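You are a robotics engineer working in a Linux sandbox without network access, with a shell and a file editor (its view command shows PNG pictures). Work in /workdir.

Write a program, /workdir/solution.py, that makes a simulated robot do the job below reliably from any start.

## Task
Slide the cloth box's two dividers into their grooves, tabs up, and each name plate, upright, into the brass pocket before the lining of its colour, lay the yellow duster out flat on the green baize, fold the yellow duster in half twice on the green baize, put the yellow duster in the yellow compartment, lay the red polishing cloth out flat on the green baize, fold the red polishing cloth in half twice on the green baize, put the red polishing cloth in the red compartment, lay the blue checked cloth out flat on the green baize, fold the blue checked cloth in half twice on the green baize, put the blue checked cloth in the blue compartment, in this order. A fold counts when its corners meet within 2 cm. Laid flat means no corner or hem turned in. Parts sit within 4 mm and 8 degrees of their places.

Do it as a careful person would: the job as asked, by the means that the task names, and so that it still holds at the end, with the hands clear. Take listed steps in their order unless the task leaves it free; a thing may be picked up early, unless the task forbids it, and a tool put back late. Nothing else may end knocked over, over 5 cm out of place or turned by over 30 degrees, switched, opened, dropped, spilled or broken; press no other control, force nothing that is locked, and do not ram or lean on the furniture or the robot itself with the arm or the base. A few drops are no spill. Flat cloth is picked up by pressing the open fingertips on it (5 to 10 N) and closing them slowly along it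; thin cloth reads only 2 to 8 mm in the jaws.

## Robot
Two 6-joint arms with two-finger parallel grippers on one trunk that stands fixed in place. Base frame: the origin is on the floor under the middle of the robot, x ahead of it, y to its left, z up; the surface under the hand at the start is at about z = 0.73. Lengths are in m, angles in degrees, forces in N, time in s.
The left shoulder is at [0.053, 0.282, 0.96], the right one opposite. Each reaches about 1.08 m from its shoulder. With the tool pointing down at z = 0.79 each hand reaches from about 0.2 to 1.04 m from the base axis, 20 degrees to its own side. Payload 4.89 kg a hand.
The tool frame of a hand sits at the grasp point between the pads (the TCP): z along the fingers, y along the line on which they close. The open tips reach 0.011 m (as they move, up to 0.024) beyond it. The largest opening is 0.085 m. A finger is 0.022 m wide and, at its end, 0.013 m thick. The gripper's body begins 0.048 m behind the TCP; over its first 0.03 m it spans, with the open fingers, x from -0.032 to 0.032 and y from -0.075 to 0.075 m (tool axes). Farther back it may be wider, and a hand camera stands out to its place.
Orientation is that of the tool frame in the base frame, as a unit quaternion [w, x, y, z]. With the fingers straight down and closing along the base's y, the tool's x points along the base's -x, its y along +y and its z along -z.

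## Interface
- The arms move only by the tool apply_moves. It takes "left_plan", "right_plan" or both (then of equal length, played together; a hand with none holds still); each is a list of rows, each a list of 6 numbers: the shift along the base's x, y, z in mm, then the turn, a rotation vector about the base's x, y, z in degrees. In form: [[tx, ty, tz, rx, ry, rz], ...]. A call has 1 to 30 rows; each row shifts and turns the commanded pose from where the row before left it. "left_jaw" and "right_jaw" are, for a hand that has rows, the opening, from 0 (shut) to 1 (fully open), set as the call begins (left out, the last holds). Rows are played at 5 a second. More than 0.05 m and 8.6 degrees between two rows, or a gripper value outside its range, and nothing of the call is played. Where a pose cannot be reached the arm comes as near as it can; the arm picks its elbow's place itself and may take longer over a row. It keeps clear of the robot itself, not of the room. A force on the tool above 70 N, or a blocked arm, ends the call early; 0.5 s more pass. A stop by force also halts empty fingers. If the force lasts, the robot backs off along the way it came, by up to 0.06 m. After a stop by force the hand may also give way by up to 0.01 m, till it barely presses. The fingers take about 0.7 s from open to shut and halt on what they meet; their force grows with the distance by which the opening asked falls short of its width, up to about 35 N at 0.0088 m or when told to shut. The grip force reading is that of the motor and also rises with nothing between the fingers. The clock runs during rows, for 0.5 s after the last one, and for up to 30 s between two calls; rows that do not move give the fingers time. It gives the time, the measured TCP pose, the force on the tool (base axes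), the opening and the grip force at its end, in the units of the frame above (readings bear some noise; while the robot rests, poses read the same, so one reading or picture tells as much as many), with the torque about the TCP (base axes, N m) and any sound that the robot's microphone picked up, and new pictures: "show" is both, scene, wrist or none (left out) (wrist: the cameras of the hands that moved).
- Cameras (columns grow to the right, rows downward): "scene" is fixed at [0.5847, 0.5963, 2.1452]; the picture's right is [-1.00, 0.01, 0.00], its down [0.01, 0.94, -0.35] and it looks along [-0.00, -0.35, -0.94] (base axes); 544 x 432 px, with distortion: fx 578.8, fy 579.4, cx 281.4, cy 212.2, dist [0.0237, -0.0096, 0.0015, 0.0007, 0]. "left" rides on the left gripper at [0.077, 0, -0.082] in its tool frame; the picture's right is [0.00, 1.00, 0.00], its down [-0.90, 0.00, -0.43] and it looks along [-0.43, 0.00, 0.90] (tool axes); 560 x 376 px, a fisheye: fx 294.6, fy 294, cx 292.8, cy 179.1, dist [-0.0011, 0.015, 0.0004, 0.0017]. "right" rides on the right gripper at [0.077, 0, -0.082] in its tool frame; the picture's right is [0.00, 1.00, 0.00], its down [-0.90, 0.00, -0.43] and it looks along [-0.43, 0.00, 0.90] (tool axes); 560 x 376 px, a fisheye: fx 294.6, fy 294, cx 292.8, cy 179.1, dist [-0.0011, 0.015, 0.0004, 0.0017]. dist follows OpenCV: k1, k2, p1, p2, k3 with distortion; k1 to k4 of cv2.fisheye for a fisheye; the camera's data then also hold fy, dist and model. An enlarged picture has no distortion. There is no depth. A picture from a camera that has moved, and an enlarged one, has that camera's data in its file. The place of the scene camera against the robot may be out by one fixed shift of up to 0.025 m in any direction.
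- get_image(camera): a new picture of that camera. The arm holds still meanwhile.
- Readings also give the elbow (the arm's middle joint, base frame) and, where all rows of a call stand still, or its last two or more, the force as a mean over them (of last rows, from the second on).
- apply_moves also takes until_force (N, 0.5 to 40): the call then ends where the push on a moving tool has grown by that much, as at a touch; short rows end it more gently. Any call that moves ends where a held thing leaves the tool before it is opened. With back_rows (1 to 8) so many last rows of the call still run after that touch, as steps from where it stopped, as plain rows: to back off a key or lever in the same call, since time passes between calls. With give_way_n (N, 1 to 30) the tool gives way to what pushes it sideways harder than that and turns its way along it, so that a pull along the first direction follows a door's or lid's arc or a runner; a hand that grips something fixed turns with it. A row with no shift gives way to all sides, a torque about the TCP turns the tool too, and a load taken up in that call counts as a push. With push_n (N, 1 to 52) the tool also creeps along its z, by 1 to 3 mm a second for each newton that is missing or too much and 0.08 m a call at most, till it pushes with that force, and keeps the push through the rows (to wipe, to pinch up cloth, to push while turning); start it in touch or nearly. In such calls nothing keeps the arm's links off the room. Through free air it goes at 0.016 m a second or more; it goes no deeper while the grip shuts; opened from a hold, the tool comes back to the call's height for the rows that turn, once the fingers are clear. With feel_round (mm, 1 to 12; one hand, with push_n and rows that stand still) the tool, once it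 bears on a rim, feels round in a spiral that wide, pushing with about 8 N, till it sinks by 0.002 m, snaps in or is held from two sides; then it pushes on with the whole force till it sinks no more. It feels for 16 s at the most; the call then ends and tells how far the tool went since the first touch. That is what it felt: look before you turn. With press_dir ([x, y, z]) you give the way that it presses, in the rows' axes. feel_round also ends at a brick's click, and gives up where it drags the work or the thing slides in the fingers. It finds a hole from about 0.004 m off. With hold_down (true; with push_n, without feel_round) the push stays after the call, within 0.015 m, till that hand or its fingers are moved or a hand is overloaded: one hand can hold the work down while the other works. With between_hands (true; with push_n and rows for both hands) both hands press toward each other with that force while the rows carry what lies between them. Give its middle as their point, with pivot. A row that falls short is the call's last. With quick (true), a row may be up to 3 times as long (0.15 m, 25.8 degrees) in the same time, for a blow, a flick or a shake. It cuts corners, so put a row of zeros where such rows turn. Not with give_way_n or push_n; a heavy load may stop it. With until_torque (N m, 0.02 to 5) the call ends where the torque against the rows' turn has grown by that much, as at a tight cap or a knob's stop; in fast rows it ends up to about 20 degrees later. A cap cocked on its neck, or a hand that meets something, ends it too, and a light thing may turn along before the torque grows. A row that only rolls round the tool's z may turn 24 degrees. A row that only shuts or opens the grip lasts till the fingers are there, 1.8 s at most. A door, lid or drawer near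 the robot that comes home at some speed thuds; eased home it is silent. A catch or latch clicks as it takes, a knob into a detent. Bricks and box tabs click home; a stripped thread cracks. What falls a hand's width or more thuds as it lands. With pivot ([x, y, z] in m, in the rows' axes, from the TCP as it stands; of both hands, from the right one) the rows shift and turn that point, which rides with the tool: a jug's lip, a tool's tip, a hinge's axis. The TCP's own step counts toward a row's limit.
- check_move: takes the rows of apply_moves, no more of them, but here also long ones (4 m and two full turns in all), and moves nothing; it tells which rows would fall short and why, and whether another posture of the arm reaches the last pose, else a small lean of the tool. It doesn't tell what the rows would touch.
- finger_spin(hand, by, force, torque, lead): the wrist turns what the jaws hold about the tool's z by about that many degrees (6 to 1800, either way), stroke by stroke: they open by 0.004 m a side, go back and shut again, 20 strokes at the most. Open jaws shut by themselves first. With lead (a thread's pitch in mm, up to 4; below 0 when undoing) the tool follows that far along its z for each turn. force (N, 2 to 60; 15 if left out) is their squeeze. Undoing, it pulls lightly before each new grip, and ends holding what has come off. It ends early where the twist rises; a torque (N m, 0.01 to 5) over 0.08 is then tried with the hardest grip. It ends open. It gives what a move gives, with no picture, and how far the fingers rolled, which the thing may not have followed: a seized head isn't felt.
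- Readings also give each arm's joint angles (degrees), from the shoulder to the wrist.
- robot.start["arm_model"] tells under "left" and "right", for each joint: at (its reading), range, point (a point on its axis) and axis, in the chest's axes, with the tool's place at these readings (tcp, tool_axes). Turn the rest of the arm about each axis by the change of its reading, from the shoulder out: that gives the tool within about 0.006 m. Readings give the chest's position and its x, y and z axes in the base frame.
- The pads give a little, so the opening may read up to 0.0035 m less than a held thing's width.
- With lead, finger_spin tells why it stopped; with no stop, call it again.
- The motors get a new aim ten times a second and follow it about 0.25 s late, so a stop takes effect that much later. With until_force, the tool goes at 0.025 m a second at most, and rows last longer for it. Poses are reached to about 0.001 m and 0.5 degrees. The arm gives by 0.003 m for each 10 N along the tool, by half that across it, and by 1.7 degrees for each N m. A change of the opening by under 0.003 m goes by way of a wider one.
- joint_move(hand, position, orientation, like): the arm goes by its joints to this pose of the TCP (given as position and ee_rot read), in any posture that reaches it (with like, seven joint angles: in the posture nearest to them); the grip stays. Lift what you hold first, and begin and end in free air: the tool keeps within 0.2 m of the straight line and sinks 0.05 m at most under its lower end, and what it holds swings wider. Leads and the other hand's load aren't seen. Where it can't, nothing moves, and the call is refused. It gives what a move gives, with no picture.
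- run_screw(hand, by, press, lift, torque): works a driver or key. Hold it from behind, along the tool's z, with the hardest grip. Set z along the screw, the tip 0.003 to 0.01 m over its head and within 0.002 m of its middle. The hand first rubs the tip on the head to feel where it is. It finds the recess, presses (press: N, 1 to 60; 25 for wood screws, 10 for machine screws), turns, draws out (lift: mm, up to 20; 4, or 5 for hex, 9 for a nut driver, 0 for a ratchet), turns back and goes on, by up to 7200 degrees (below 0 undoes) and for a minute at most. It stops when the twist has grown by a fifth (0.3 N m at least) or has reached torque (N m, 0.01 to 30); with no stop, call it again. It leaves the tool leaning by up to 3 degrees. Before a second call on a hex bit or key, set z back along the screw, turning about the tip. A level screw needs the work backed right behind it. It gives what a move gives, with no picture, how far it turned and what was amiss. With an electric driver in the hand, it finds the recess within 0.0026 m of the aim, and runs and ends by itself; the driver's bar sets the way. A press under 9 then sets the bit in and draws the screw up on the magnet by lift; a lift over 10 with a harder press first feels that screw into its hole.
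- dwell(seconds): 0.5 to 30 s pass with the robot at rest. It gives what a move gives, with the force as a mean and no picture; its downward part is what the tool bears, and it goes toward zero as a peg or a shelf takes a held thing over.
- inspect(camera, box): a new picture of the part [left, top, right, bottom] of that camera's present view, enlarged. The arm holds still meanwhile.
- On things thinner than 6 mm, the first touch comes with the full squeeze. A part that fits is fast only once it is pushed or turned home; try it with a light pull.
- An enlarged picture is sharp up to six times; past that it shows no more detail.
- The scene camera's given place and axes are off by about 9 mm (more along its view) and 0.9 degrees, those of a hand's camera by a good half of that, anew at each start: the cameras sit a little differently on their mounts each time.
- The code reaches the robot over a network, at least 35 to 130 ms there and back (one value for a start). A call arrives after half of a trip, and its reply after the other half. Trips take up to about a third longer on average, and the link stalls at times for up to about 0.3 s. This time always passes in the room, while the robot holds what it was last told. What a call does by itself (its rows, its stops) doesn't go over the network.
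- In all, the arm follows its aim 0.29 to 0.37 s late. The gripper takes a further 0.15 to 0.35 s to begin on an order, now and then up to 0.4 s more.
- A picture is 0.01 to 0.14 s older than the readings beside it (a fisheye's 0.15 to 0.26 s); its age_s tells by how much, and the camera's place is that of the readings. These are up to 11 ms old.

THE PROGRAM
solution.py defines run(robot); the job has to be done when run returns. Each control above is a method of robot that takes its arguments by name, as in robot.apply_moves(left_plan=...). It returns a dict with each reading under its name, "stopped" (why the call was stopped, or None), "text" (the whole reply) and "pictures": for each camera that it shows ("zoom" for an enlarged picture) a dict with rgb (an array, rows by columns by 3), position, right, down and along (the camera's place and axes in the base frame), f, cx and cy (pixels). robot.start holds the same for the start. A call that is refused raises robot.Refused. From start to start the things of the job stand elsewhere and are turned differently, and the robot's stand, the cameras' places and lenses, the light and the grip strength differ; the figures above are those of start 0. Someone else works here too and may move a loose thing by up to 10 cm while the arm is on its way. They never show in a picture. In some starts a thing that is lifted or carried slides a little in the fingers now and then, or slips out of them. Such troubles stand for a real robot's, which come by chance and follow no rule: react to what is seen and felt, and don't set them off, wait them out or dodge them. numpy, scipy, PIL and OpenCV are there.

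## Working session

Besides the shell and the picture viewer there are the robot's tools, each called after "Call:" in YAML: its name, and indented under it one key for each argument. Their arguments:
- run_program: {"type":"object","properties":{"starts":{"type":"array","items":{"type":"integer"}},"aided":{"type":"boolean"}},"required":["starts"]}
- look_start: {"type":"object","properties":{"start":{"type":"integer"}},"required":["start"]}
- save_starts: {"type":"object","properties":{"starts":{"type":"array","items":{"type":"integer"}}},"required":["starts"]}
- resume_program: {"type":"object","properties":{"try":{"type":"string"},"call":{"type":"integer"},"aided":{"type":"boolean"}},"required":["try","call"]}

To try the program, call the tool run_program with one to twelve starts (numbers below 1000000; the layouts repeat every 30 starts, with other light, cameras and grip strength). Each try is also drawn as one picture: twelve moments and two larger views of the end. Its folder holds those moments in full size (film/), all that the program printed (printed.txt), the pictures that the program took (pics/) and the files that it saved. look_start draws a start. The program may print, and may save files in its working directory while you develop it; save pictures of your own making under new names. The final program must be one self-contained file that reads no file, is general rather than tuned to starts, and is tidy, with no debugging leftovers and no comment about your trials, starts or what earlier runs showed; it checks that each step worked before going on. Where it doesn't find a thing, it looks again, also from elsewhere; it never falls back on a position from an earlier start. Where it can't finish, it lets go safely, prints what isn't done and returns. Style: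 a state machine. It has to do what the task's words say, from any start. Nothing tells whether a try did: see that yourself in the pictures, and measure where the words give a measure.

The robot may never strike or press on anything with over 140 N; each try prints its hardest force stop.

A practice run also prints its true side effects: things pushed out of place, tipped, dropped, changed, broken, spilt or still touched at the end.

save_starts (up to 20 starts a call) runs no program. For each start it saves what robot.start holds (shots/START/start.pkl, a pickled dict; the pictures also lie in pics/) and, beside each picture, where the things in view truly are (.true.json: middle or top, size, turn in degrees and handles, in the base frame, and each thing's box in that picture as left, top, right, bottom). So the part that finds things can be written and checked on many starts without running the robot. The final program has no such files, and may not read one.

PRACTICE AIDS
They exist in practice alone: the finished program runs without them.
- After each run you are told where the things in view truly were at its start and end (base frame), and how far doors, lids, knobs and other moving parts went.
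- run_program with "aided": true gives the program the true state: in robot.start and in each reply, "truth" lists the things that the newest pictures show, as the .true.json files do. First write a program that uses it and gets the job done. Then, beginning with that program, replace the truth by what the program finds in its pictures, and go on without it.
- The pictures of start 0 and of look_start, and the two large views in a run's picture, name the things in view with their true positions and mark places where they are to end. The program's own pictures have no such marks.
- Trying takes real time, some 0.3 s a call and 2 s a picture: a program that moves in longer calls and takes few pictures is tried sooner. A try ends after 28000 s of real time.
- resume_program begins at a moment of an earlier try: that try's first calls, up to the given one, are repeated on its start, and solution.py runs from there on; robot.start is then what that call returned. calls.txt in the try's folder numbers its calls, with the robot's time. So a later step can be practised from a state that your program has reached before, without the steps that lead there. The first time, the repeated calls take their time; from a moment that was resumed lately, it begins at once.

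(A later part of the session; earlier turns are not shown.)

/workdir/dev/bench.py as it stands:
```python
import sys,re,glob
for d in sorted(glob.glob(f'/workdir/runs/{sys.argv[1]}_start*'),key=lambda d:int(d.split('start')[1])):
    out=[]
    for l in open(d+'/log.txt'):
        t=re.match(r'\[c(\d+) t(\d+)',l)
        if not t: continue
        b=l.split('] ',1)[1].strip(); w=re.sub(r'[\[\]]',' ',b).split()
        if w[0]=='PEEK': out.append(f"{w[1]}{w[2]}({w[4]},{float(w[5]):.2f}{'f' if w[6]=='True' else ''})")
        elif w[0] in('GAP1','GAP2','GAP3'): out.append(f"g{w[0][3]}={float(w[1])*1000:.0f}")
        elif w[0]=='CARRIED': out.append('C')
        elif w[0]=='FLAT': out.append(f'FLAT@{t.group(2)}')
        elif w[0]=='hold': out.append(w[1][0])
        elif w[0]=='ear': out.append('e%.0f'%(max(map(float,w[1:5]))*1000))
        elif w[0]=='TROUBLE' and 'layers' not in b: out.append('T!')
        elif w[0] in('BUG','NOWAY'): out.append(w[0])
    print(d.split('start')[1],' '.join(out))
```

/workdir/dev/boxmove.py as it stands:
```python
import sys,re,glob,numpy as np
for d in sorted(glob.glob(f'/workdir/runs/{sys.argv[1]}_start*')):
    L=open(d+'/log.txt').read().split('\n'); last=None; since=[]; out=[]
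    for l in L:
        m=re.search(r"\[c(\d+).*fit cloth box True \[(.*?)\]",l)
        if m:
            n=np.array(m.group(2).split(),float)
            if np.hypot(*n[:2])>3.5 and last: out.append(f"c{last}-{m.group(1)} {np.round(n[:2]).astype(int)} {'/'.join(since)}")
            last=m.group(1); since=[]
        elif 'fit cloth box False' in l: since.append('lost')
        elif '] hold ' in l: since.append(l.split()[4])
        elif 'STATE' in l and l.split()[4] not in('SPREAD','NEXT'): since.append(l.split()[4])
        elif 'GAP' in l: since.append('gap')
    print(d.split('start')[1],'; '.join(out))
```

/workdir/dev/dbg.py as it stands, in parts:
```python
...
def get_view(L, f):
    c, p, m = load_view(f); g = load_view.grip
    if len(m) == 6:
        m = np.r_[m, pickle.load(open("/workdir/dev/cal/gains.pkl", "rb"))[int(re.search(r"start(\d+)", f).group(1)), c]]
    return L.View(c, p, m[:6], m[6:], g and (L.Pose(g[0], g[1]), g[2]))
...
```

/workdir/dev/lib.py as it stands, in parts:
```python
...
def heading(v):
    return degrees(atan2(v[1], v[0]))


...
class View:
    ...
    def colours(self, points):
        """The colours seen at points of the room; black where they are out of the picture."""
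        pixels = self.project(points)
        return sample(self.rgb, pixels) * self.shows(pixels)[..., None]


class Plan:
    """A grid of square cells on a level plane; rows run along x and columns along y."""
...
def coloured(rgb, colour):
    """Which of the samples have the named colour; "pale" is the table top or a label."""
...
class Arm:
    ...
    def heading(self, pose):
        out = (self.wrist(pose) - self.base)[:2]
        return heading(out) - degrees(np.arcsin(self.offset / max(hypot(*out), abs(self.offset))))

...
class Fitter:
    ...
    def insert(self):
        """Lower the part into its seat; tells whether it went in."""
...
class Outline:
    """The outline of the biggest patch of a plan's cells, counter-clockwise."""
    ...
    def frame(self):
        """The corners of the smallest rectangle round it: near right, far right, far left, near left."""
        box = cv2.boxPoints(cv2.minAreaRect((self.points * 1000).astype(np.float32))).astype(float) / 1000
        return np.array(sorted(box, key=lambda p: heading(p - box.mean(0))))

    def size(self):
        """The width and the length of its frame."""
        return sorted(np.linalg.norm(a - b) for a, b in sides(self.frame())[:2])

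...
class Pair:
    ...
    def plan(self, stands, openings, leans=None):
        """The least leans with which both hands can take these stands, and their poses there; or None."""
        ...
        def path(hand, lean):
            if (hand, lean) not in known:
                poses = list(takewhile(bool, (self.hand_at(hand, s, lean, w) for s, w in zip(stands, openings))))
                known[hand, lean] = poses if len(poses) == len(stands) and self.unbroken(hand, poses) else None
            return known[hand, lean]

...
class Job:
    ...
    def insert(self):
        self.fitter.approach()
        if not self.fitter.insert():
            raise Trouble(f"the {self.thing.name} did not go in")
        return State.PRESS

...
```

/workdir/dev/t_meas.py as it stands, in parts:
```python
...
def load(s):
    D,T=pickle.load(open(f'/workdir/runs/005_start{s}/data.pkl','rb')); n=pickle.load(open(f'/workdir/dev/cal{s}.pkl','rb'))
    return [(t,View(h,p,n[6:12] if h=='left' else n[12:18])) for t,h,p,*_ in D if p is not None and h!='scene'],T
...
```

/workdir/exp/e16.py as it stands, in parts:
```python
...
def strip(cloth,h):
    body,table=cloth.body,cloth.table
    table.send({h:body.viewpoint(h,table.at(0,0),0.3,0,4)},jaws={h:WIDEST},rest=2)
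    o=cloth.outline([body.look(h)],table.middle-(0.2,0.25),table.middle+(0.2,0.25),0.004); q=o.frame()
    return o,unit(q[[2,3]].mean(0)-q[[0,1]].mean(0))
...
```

View /workdir/v/a.png

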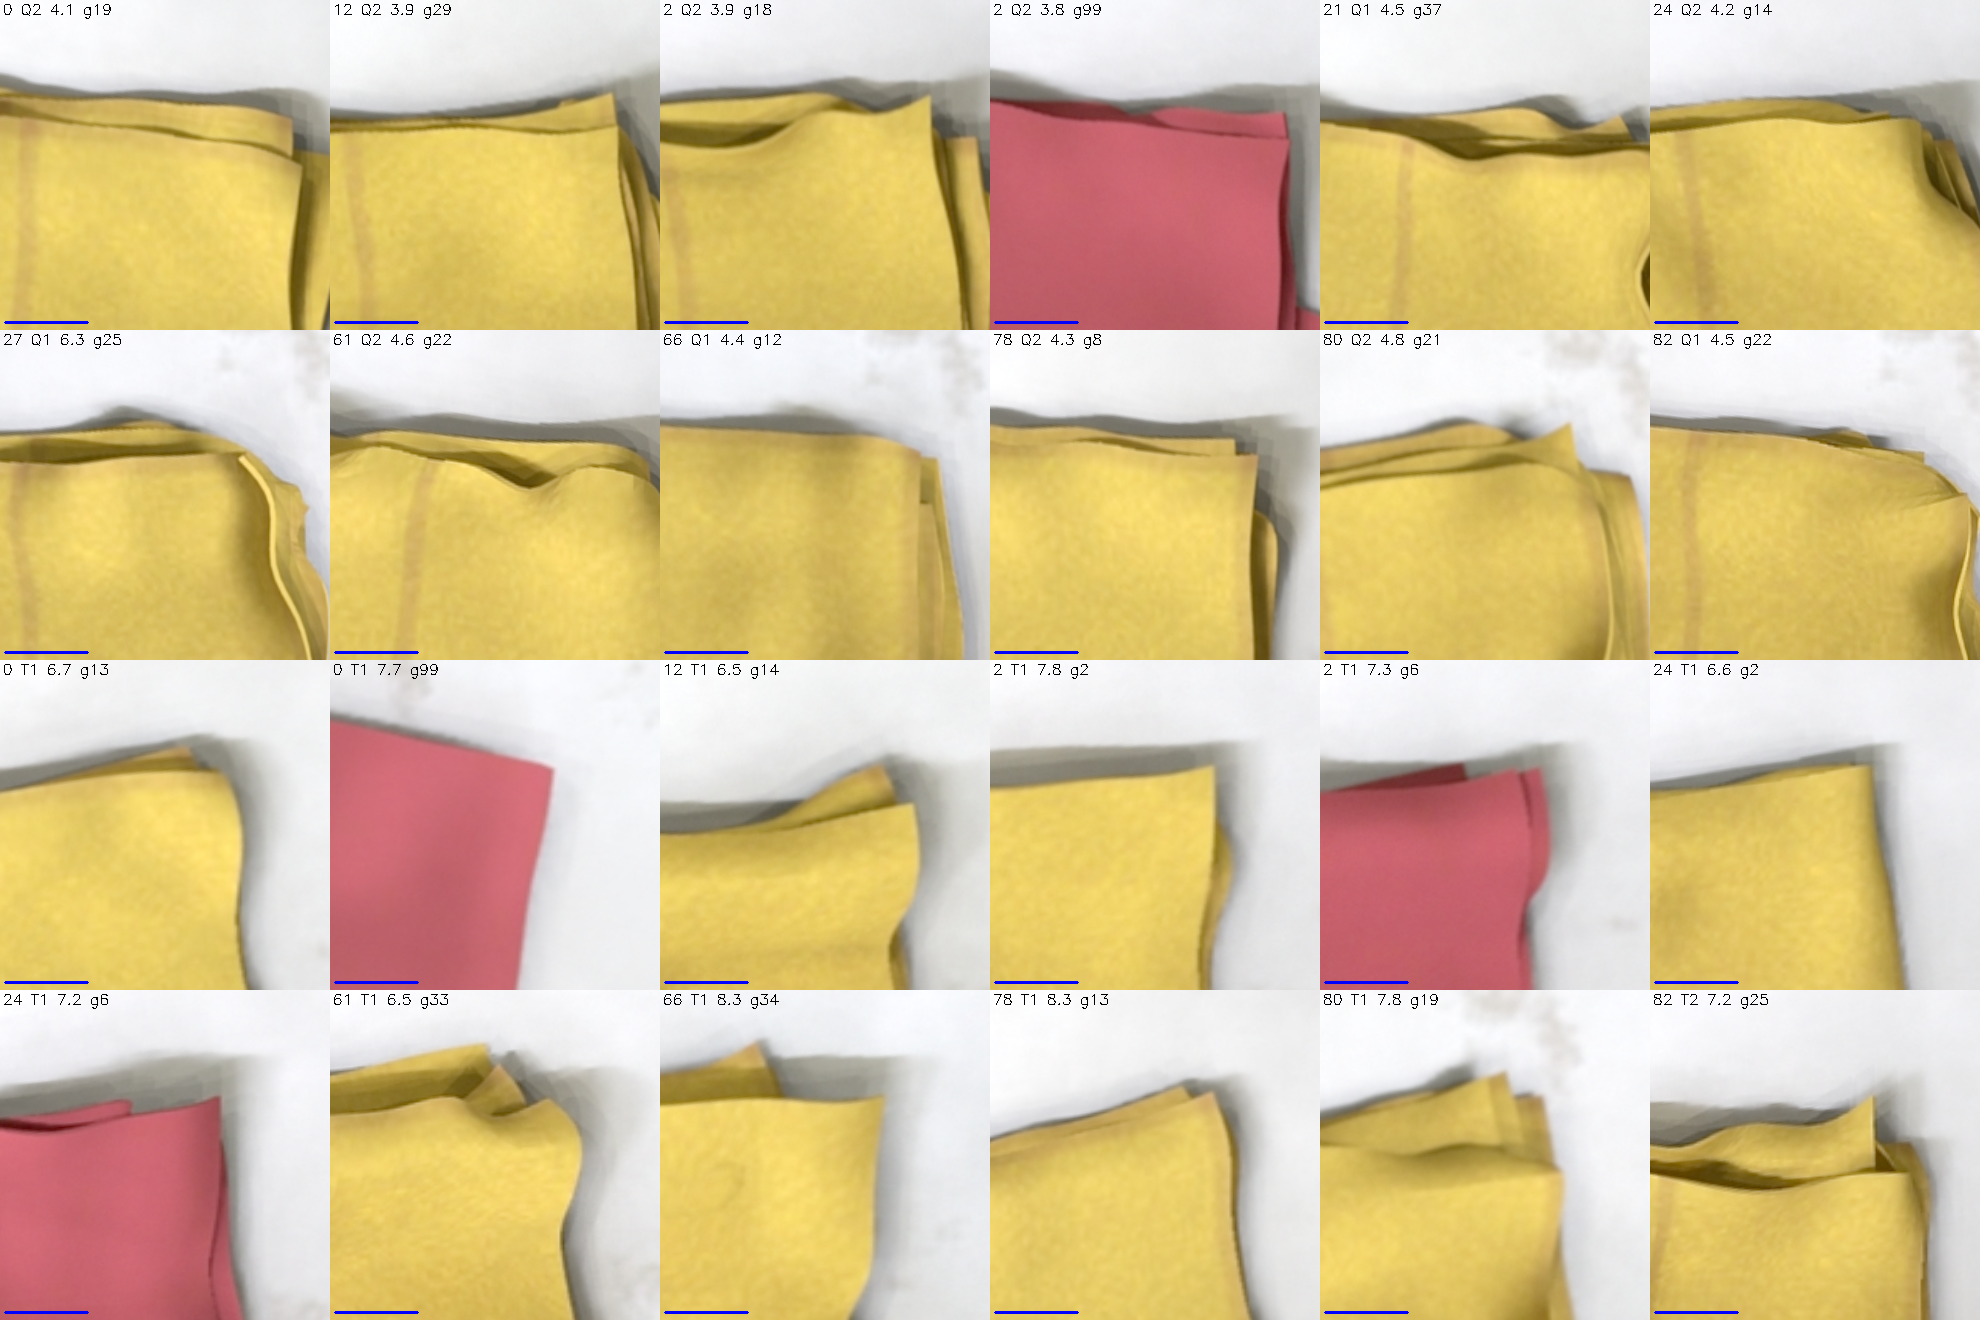

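```bash
cd /workdir; python3 - <<'E'
import re,glob,numpy as np
for run in('034','035','036','037'):
    look=[];mv=[];tot=[]
    for d in glob.glob(f'runs/{run}_start*'):
        p=None
        for l in open(d+'/log.txt'):
            m=re.match(r'\[c(\d+) t(\d+) r(\d+)\]\s+(\w+)',l)
            if not m: continue
            c,t,r=map(int,m.groups()[:3])
            if p and m.group(4)=='look': look.append(r-p[1])
            if p and m.group(4)=='mv': mv.append((r-p[1],t-p[0],r))
            p=(t,r)
        tot.append(p[1]/p[0])
    mv=np.array(mv); print(run,'look',np.mean(look).round(2),'mv ratio',(mv[:,0].sum()/mv[:,1].sum()).round(2),'total',np.mean(tot).round(2),'by 10 min',[round(mv[k,0].sum()/mv[k,1].sum(),1) for a in range(0,6000,600) if (k:=(mv[:,2]>=a)&(mv[:,2]<a+600)).sum()>50])
E
grep -n "no hand" -B3 runs/037_start82/log.txt | cut -c1-140; grep -h "draw off" -A12 runs/037_start24/log.txt | cut -c1-230; grep -h "70 N\|did not get" runs/037_start{21,66,12}/log.txt | cut -c1-330
cat > dev/t_land.py <<'E'
import sys,glob,cv2,numpy as np,os,pickle
sys.path.insert(0,'/workdir/dev'); import lib as L; from dbg import get_view
L._S['off']=True
for k in 'QT':
    for f in sorted(glob.glob(f'/workdir/runs/037_start*/dbg/lay_{k}_*')):
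        b=os.path.basename(f)[4:-4].split('_'); d=f.split('/dbg')[0]; v=get_view(L,f'{d}/views/{b[2]}.pkl'); m=pickle.load(open(f'/workdir/dev/cal/s{d.split("start")[1]}.pkl','rb'))[2]
        line=[l for l in open(d+'/log.txt') if ' carry ' in l and int(l[2:].split()[0])<int(b[2])][-1]; oc=np.array(line.rsplit('[',1)[1].strip(']\n').split(),float)
        mid=m+(-0.035,0.315); plan=L.Plan(mid-0.13,mid+0.13,0.734,0.001); c=v.colours(plan.points); L._S['picture']=c
        o=L.Outline(L.coloured(c,'yellow')|L.coloured(c,'red'),plan); fr=o.frame(); e=(fr.mean(0)-mid)*np.sign(oc)
        print(k,d.split('start')[1],np.round(e*1000),np.round(np.array(o.size())*1000),round((L.heading(fr[1]-fr[0])+45)%90-45)*np.sign(oc[1]),end=' | ')
E
python3 dev/t_land.py
```

```text
034 look 2.03 mv ratio 2.39 total 2.68 by 10 min [np.float64(2.2), np.float64(2.5), np.float64(2.5), np.float64(2.1)]
035 look 2.14 mv ratio 2.01 total 2.32 by 10 min [np.float64(1.9), np.float64(2.2), np.float64(2.0), np.float64(2.0)]
036 look 1.99 mv ratio 1.75 total 2.04 by 10 min [np.float64(1.1), np.float64(2.1), np.float64(1.8), np.float64(1.8), np.float64(1.6), np.float64(1.8), np.float64(2.2), np.float64(2.1), np.float64(1.6), np.float64(1.5)]
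037 look 2.37 mv ratio 3.15 total 3.45 by 10 min [np.float64(2.7), np.float64(3.5), np.float64(3.8), np.float64(3.2), np.float64(3.0), np.float64(2.4)]
221-[c154 t230 r727]   look right
222-[c154 t230 r727] GAP2 0.0077 [ 0.0012  0.0044 -0.0032  0.0022 -0.001  -0.003 ] 0.0 [0.137 0.141] 0.01797375999999999
223-[c154 t230 r727] STATE STOW yellow duster
224:[c154 t230 r727] TROUBLE STOW no hand Q
[c124 t180 r290] draw off left plate block 6
[c125 t183 r297]   mv  R3 [ 0.5276 -0.4233  0.8738] F[0.3, 0.2, -0.2] T[0.0, 0.01, 0.01] w0.0 errr[-1.3 -0.1 -0.7] {'quick': True} 
[c126 t184 r305]   mv  R6 [ 0.529  -0.4238  0.778 ] F[0.2, -0.4, -0.4] T[0.01, -0.02, -0.02] w0.0 errr[ 0.1 -0.6 -0.5]  
[c127 t186 r308]   mv  R2 [ 0.5289 -0.4239  0.7737] F[-0.17, -0.04, 0.8] T[-0.01, 0.03, 0.01] w0.0 {'push_n': 7} 
[c128 t187 r313]   mv  R2 [ 0.5289 -0.4239  0.7737] F[-0.99, -0.01, 5.09] T[0.02, -0.01, -0.01] w0.0 {'push_n': 7} 
[c129 t188 r317]   mv  R2 [ 0.5288 -0.4239  0.7737] F[-3.82, 0.29, 16.26] T[0.15, 0.04, -0.02] w0.0 {'push_n': 20, 'hold_down': True} 
[c130 t200 r368]   mv  L7 [0.5527 0.0417 0.9284] F[-0.2, 0.2, -0.1] T[-0.01, 0.03, 0.04] w1.9 errl[ 4.6  2.2 -1.8] {'until_force': 20} 
[c131 t201 r374]   mv  R3 [ 0.5297 -0.4225  0.8661] F[-0.2, -0.4, 0.6] T[-0.03, 0.02, 0.0] w0.0  
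[c132 t202 r378]   mv  R2 [ 0.4851 -0.4999  0.9763] F[-0.2, 0.1, -0.2] T[0.02, -0.02, -0.04] w0.0 errr[-3.   0.  -3.9] {'quick': True} 
[c133 t208 r405]   mv  L22 [ 0.5511 -0.1596  0.7687] F[0.4, 0.2, -0.1] T[-0.04, 0.02, 0.03] w1.9 errl[ 3.   0.9 -1.5]  
[c134 t209 r410]   mv  L1 [ 0.5513 -0.1595  0.7688] F[-0.15, 0.04, -0.11] T[0.0, 0.04, -0.01] w20.2  
[c135 t210 r413]   mv  L1 [ 0.55   -0.1903  0.7698] F[0.2, -0.5, -0.4] T[0.03, 0.03, -0.02] w20.2  
[c136 t211 r416]   mv  L2 [ 0.5494 -0.1882  0.8521] F[0.1, 0.2, -0.3] T[-0.01, 0.03, 0.03] w20.2  
[c73 t117 r390]   mv  L2 [0.4956 0.1634 0.7546] F[-0.1, 0.4, 0.9] T[0.01, -0.01, -0.01] w2.7 R2 [ 0.7319 -0.0214  0.7559] F[-0.1, 1.6, 2.4] T[0.1, -0.01, 0.0] w16.4 {'push_n': 7} ['stopped in row 1 (left hand): the force on the tool passed its limit at 70 N (the readings are from after the stop); the commanded pose is now the me
[c353 t510 r1949] TROUBLE SPREAD the left hand did not get where it was sent
[c48 t63 r97] TROUBLE INSERT the right hand did not get where it was sent
Q 0 [15.  2.] [142. 148.] 4.0 | Q 12 [-2.  3.] [144. 145.] -2.0 | Q 2 [-5.  2.] [144. 149.] -2.0 | Q 2 [2. 2.] [162. 162.] 6.0 | Q 21 [-0. 13.] [143. 148.] 3.0 | Q 24 [-1. 11.] [145. 145.] -7.0 | Q 27 [-1.  5.] [142. 147.] -2.0 | Q 61 [15.  9.] [145. 146.] 5.0 | Q 66 [6. 2.] [142. 143.] 2.0 | Q 78 [ 8. -2.] [141. 145.] 4.0 | Q 80 [7. 1.] [144. 152.] -6.0 | Q 82 [4. 2.] [143. 146.] 3.0 | T 0 [12. 14.] [140. 141.] -8.0 | T 0 [16. 16.] [154. 178.] -0.0 | T 12 [-3.  7.] [139. 147.] -8.0 | T 2 [4. 4.] [139. 145.] -2.0 | T 2 [ 5. 15.] [142. 143.] -4.0 | T 24 [8. 9.] [145. 146.] -6.0 | T 24 [-2.  9.] [142. 144.] -7.0 | T 61 [-3.  3.] [143. 149.] -7.0 | T 66 [20. 24.] [142. 160.] -9.0 | T 78 [ 9. 10.] [139. 143.] -10.0 | T 80 [4. 5.] [140. 144.] -9.0 | T 82 [-6.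 -2.] [143. 145.] -5.0 | 
```

```bash
cd /workdir; python3 dev/bench.py 037 | cut -c1-400; python3 dev/boxmove.py 037; python3 dev/budget.py 037 | tail -12; cd dev; python3 t_box4.py 1 29 330 0.001 037 | tail -3
```

```text
0 s s s l s l h e14 e13 e11 FLAT@284 g1=9 g2=12 g2=11 g3=32 C s s h h FLAT@539 g1=8 g2=13 g2=10 g3=13 C g3=19 C g3=51 l h FLAT@810 g1=13 g1=3 g2=8 g3=5 C
2 l h h h FLAT@161 g1=6 g2=11 g2=6 g3=2 C g3=18 C g3=3 l h h h FLAT@486 g1=8 g2=14 g2=9 g3=6 C g3=64 C s l h e10 e17 h e9 e18 f e15 e12
12 T! h h h e11 e9 FLAT@389 g1=12 g1=8 g2=12 g2=11 g3=13 h l s h h e7 FLAT@693 g1=23 g1=10 g2=11 g2=10 g3=14 C g3=29 C T! l
21 s s l s l s h e10 e12 e10 f FLAT@302 g1=12 g1=9 g2=20 g2=26 g2=29 g2=36 s l s h e11 e8 f h h FLAT@696 g1=4 g2=10 g2=7 g3=37 C T! l s
24 s s FLAT@274 g1=13 g1=7 g2=24 g2=11 g3=4 l h h FLAT@525 g1=10 g1=3 g2=6 g3=2 C g3=14 C g3=29 l h e8 FLAT@823 g1=13 g1=11 g2=7 g3=6 C
27 s l s l s h h e14 f h e19 FLAT@360 g1=6 g2=13 g2=8 g3=25 C T! s s s s l h h e9 e9 e7 f h h
61 h l h FLAT@123 g1=7 g2=12 g2=7 g3=14 C g3=22 C l h h e9 e13 FLAT@425 g1=10 g1=8 g2=86 s s l h h FLAT@662 g1=6 g2=17 g2=8 g3=33 C l h e7 FLAT@868 g1=6
66 l e16 h FLAT@124 g1=12 g1=13 g2=16 g2=11 g3=57 C l s h FLAT@356 g1=11 g1=10 g2=12 g2=13 g3=34 C s T! l s l s s l s l s h FLAT@762 g1=9 g1=6 g2=15 g2=4 g3=12 C
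73 s l s l s s l l s FLAT@255 g1=18 g1=9 g2=12 g2=12 g3=71 C l s s l s s s l s l h h e14 f h h h h e10
78 s h l s l h h h h h T! f h h FLAT@395 g1=6 g2=10 g2=6 g3=33 C h h FLAT@590 g1=5 g2=6 g3=13 C g3=8 C g3=84 l h FLAT@864 g1=14 g1=8
80 h h FLAT@102 g1=12 g1=7 g2=92 l s s l s l h h h FLAT@438 g1=9 g1=7 g2=8 g3=19 C g3=21 C s l h s h e18 e11 e10 e7 FLAT@867 g1=5
82 s l h e10 e8 FLAT@170 g1=5 g2=8 T! l s s l l h h FLAT@440 g1=5 g2=6 g3=18 C g3=25 C s h e10 FLAT@721 g1=8 g2=14 g2=23 g2=12 g3=22 C T!
0 
12 c246-265 [2 7] ; c370-390 [-1  4] hem
2 
21 c152-162 [1 6] 
24 c278-298 [0 6] leg; c515-535 [-1  4] FOLD_ONCE/CHECK_STRIP
27 
61 
66 
73 
78 
80 
82 
CHECK_STRIP 193 30
SURVEY 153 12
INSERT 104 7
TAKE 85 6
PRESS 47 6
SEARCH 47 2
blue 2 2 to near 102 then 38 [0, 77]
red 5 4 to near 111 then 62 [0, 0, 21, 64, 163]
yellow 29 24 to near 153 then 88 [104, 149, 170, 180, 196, 198, 207, 241]
CHECK_PACKET 3 3 to near 144 then 99 [58, 58, 180]
STOW 15 9 to near 202 then 115 [29, 30, 34, 52, 163, 198, 207, 241]
fresh 18 18 to near 115 then 62 [64, 73, 77, 81, 104, 149, 170, 196]
6
```

View /workdir/v/a.png

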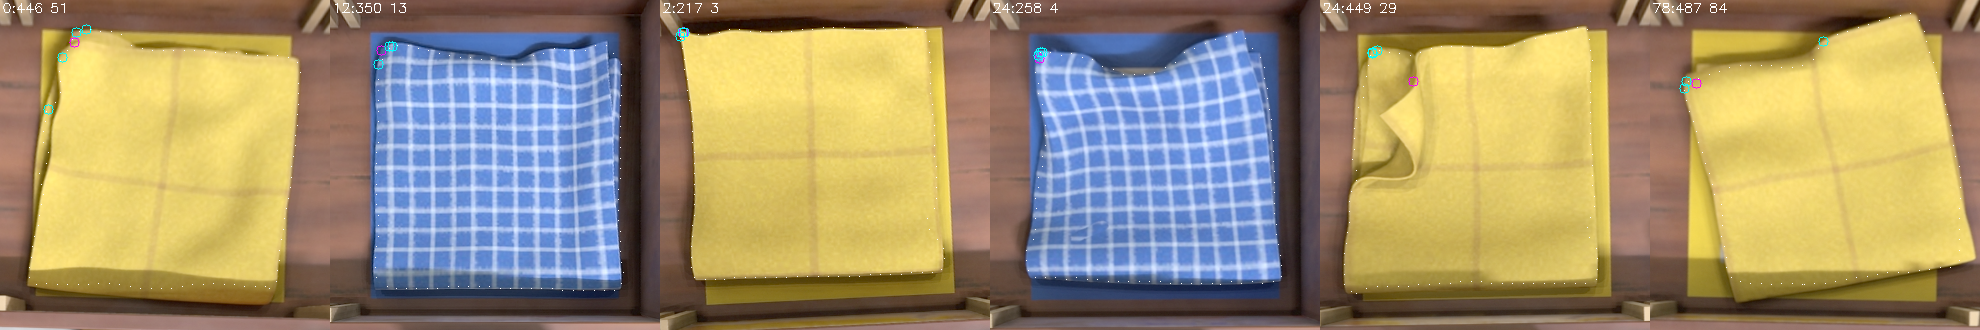

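```bash
cd /workdir; wc -l src/*.py; cat src/h_fold.py
```

```text
   417 src/a_geometry.py
   312 src/b_robot.py
   239 src/c_table.py
   465 src/d_things.py
   333 src/dd_stray.py
   167 src/e_outline.py
   289 src/f_pair.py
   325 src/g_cloth.py
   194 src/h_fold.py
   282 src/z_job.py
  3023 total
# ---------------------------------------------------------------- folding and stowing

def is_packet(whole, top):
    """Whether a cloth's outline and its top layer are those of one that is folded twice."""
    return np.all(np.abs(np.array(whole.size()) - SIDE_LENGTH / 2) < 0.026) and top.area > 0.0125


class Folder:
    """Folds a cloth that lies flat, keeping track of its four corners, and puts it in the box."""

    def __init__(self, cloth, flat):
        self.cloth, self.body, self.table, self.pair = cloth, cloth.body, cloth.table, cloth.pair
        near_right, far_right, far_left, near_left = flat.squared()[0]
        self.lower = np.array([far_left, far_right])
        self.upper = np.array([near_left, near_right])
        self.whole = flat
        self.way = self.end = self.mending = None
        self.hand = self.empty = self.open_corner = None

    def examine(self):
        """Look at the folded cloth; gives its top layer."""
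        self.whole, views = self.cloth.look(0.004)
        frame = [at(point, self.table.level) for point in self.whole.frame()]
        return top_layer([self.body.zoom(view, frame) for view in views], self.cloth.colour, self.whole)

    def fold_once(self):
        """Take the near hem by its ends, and turn it over onto the far one."""
        pair = self.pair
        hold = on_hem("hem", *self.upper, self.lower[0] - self.upper[0])
        goal = on_hem("hem", *self.lower, -hold.inward)
        stand, way = Stand.on(hold.a, hold.b), -goal.inward
        end = Stand.on(goal.a, goal.b).moved(-way * (HEM_BEYOND_TIPS - HEM_INSET), height=0.01, span=stand.span)
        arc = [stand.toward(end, share).moved(height=height)
               for share, height in ((0.25, 0.04), (0.5, 0.085), (0.73, 0.07), (0.93, 0.025))] + [end]
        if not pair.prepare(stand, arc):
            raise Trouble("the first fold is out of the hands' reach")
        dbg("fold one", way, np.array(stand), np.array(end), pair.leans)  #DBG
        pair.pinch(stand, hold.inward)
        pair.move(arc, step=0.025, rest=1)
        pair.let_go(end, way)
        pair.iron(end, way)

    def first_gap(self):
        """How far apart the corners are that the first fold should bring together."""
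        top = self.examine()
        self.upper = top.own_corners()[[2, 1]]
        self.lower = np.array([self.whole.within(corner) for corner in self.lower])
        gap = max(scatter(corners) for corners in zip(self.upper, self.lower, self.whole.quadrilateral()[[2, 1]]))
        width, length = self.whole.size()
        dbg("GAP1", round(gap, 4), (self.upper - self.lower).ravel(), top.squared()[1][[2, 1]], round(width, 4), round(length, 4))  #DBG
        dbg_outline("strip", top, [*self.upper, *self.lower], f"{gap * 1000:.0f}")  #DBG
        neat = abs(width - SIDE_LENGTH / 2) < 0.022 and abs(length - SIDE_LENGTH) < 0.025 and top.area > 0.028
        return gap if neat else np.inf

    def match_first(self):
        """Slide the upper corners onto the lower ones."""
        for inset in (0.024, 0.04, 0.06, 0.08):
            if self.pair.drag(self.upper - [[inset, 0.022], [inset, -0.022]], self.lower - self.upper - [0.002, 0]):
                break

    def fold_twice(self):
        """Take one end of the strip by its middle, and turn it over onto the other end."""
        ends = sorted(self.whole.ends(), key=lambda point: -point[1])
        options = []
        for index, hand, quarter in product((0, 1), HANDS, (90, -90)):
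            near, far = ends[1 - index], ends[index]
            single = Single(self.body, self.table, hand, unit(far - near), quarter)
            start, end = near + single.way * STRIP_BITE.depth, far - single.way * STRIP_BITE.depth
            arc = [single.tips(start + share * (end - start), height, lean) for share, height, lean in TURNING]
            cost = single.awkwardness(single.over_edge(near, STRIP_BITE) + arc) - 3 * SIDE[hand] * single.way[1]
            options.append((cost, single, index, near, end, arc))
        cost, single, self.end, near, end, arc = min(options, key=lambda option: option[0])
        if cost == np.inf:
            raise Trouble("the second fold is out of the hands' reach")
        dbg("fold two", single.hand, single.way, single.quarter, cost)  #DBG
        self.way = single.way
        single.scoop(near, STRIP_BITE)
        self.body.travel({single.hand: arc}, step=0.025, rest=1)
        single.let_go()
        single.stroke(end - 0.018 * single.way, 0, 0.048)

    def four_corners(self, top):
        """The corners of the twice folded cloth, from its top layer down.

        Those of the lower half are where they were last seen, unless one of them shows elsewhere.
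        """
        uppermost, outermost = top.own_corners()[2 - self.end], self.whole.quadrilateral()[2 - self.end]
        under = (self.upper - self.lower)[1 - self.end]
        turned = np.array([uppermost, self.whole.within(uppermost + under - 2 * (under @ self.way) * self.way)])
        lying = np.array([self.whole.within(corners[self.end]) for corners in (self.upper, self.lower)])
        if np.linalg.norm(turned - outermost, axis=1).min() > 0.007:
            lying += min(outermost - lying, key=np.linalg.norm)
        return np.vstack([turned, lying])

    def second_gap(self):
        """How far apart the four corners are; notes the top layer's corner and the shift that would mend that."""
        top = self.examine()
        corners = self.four_corners(top)
        gap = scatter([*corners, self.whole.quadrilateral()[2 - self.end]])
        dbg("GAP2", round(gap, 4), (corners[:3] - corners[3]).ravel(), top.squared()[1][2 - self.end], np.array(self.whole.size()), top.area)  #DBG
        dbg_outline("packet", top, corners, f"{gap * 1000:.0f}")  #DBG
        self.cloth.loose_corner, self.mending = corners[0], corners[2:].mean(axis=0) - corners[:2].mean(axis=0)
        return gap if is_packet(self.whole, top) else np.inf

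    def match_second(self):
        """Slide the upper half onto the lower one."""
        point = self.cloth.loose_corner + unit(self.whole.middle - self.cloth.loose_corner) * 0.04
        single = handiest(self.body, self.table, point, self.way)
        if single:
            single.touch(point)
            self.body.drag({single.hand: self.mending})

    def carrying(self):
        """The hand that takes the folded cloth by its last fold, where it does, its ways up and down into the
        compartment, and the way in which the cloth's four corners will then lie from its middle."""
        place = self.cloth.box.compartment(self.cloth.colour)
        way, loose_side = place.r[:2, 1] * np.sign(place.r[0, 1]), np.sign(across(self.way)[0])
        hinge = self.whole.edge_middles(self.way, self.whole.frame().mean(axis=0))[0] + OFF_MIDDLE * loose_side * across(self.way)
        options = []
        for hand, quarter, flip in product(HANDS, (90, -90), (-1, 1)):
            taker = Single(self.body, self.table, hand, self.way, quarter)
            layer, aside = Single(self.body, self.table, hand, way, flip * quarter), flip * loose_side * across(way)
            up = [taker.tips(hinge + self.way * (PACKET_BITE.depth + far), height) for far, height in LIFTING]
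            for lean in range(0, 49, 8):
                down = [layer.tips(place.p[:2] + way * far + OFF_MIDDLE * aside, height, lean, LOOSE)
                        for far, height in LAYING + LEAVING]
                if all(down):
                    cost = taker.awkwardness(taker.over_edge(hinge, PACKET_BITE) + up + down) + lean + 10 * flip
                    options.append((cost, taker, hinge, up, down, aside - way))
                    break
        cost, *best = min(options, key=lambda option: option[0], default=[np.inf])
        if cost == np.inf:
            raise Trouble(f"no hand can take the {self.cloth.name} to its compartment")
        dbg("carry", best[0].hand, best[0].quarter, cost, swing_and_twist(best[3][-1].r), best[4])  #DBG
        return best

    def view_into_box(self):
        """An enlargement of the compartment, from over it."""
        body, box, hand = self.body, self.cloth.box, self.hand
        for _ in range(2):
            self.table.bring(hand, body.viewpoint(hand, box.compartment(self.cloth.colour).p, 0.26, 0, 8), WIDEST, rest=2)
            view = body.look(hand)
            if box.fit([view]):
                return body.zoom(view, box.compartment(self.cloth.colour)(rectangle(0.09, 0.09, 0.02)), 0.03)
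            box.locate()
        raise Trouble(f"the {self.cloth.colour} compartment was not made out")

    def stow(self):
        """Let the folded cloth hang from its last fold, and lay it down in its compartment."""
        body = self.body
        taker, _, up, down, _ = self.carrying()
        self.hand = taker.hand
        self.table.make_way(self.hand, *up, *down)
        self.empty = self.view_into_box()
        taker, hinge, up, down, self.open_corner = self.carrying()
        hand = taker.hand
        self.table.make_way(hand, *down)
        taker.scoop(hinge, PACKET_BITE)
        body.travel({hand: up}, step=0.03)
        body.travel({hand: down[:1]}, step=0.035, rest=2)
        body.travel({hand: down[1:3]}, step=0.02)
        body.travel({hand: down[3:len(LAYING)]}, step=0.01, until_force=10)
        body.stay([hand], 1, jaw=LOOSE)
        body.travel({hand: down[len(LAYING):]}, step=0.02)

    def stowed_gap(self):
        """How far the top layer's corner is from those under it, as the cloth lies in its compartment."""
        view, colour = self.view_into_box(), self.cloth.colour
        place = self.cloth.box.compartment(colour)
        plan = Plan(place.p[:2] - 0.125, place.p[:2] + 0.125, place.p[2] + 0.004, 0.001)
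        now, before = (cv2.GaussianBlur(seen.colours(plan.points), (0, 0), 1) for seen in (view, self.empty))
        gain = np.max((now + 4) / (before + 4), axis=-1)
        wood = np.float32(coloured(before, "mahogany") & coloured(now, "mahogany"))
        light = cv2.GaussianBlur(gain * wood, (0, 0), 25) / (cv2.GaussianBlur(wood, (0, 0), 25) + 1e-9)
        floor, label = (plan.region(place(rectangle(*half))) for half in ((0.084, 0.0875), (0.0525, 0.056)))
        mask = coloured(now, colour) & floor & ((gain > 1.09 * light) | label)
        _S["picture"] = now * (0.6 + 0.4 * mask[..., None])  #DBG
        dbg("STOWED", colour, place.p, place.yaw)  #DBG
        patch = biggest_patch(morph(morph(mask, cv2.MORPH_OPEN, 3), cv2.MORPH_CLOSE, 7))
        self.whole = Outline(morph(morph(patch, cv2.MORPH_CLOSE, 21), cv2.MORPH_OPEN, 9), plan)
        dbg_outline("stowed", self.whole)  #DBG
        return self.corner_gap(top_layer([view], colour, self.whole))

    def corner_gap(self, top):
        """How far apart the top layer's corner is from those that show under it or peep out beside it."""
        upper, lower = (max(corners, key=lambda corner: corner @ self.open_corner)
                        for corners in (top.own_corners(), self.whole.quadrilateral()))
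        peeping = [point for aside in (-25, 25) for point in self.whole.peaks(toward(heading(upper - top.middle) + aside))
                   if np.linalg.norm(point - upper) < 0.085]
        self.cloth.loose_corner, corners = upper, [upper, lower, *peeping]
        _S["corners"] = corners  #DBG
        dbg("GAP3", round(scatter(corners), 4), upper - lower, np.array(self.whole.size()), top.area)  #DBG
        dbg_outline("boxed", top, corners, f"{scatter(corners) * 1000:.0f}")  #DBG
        return scatter(corners) if is_packet(self.whole, top) else np.inf
```

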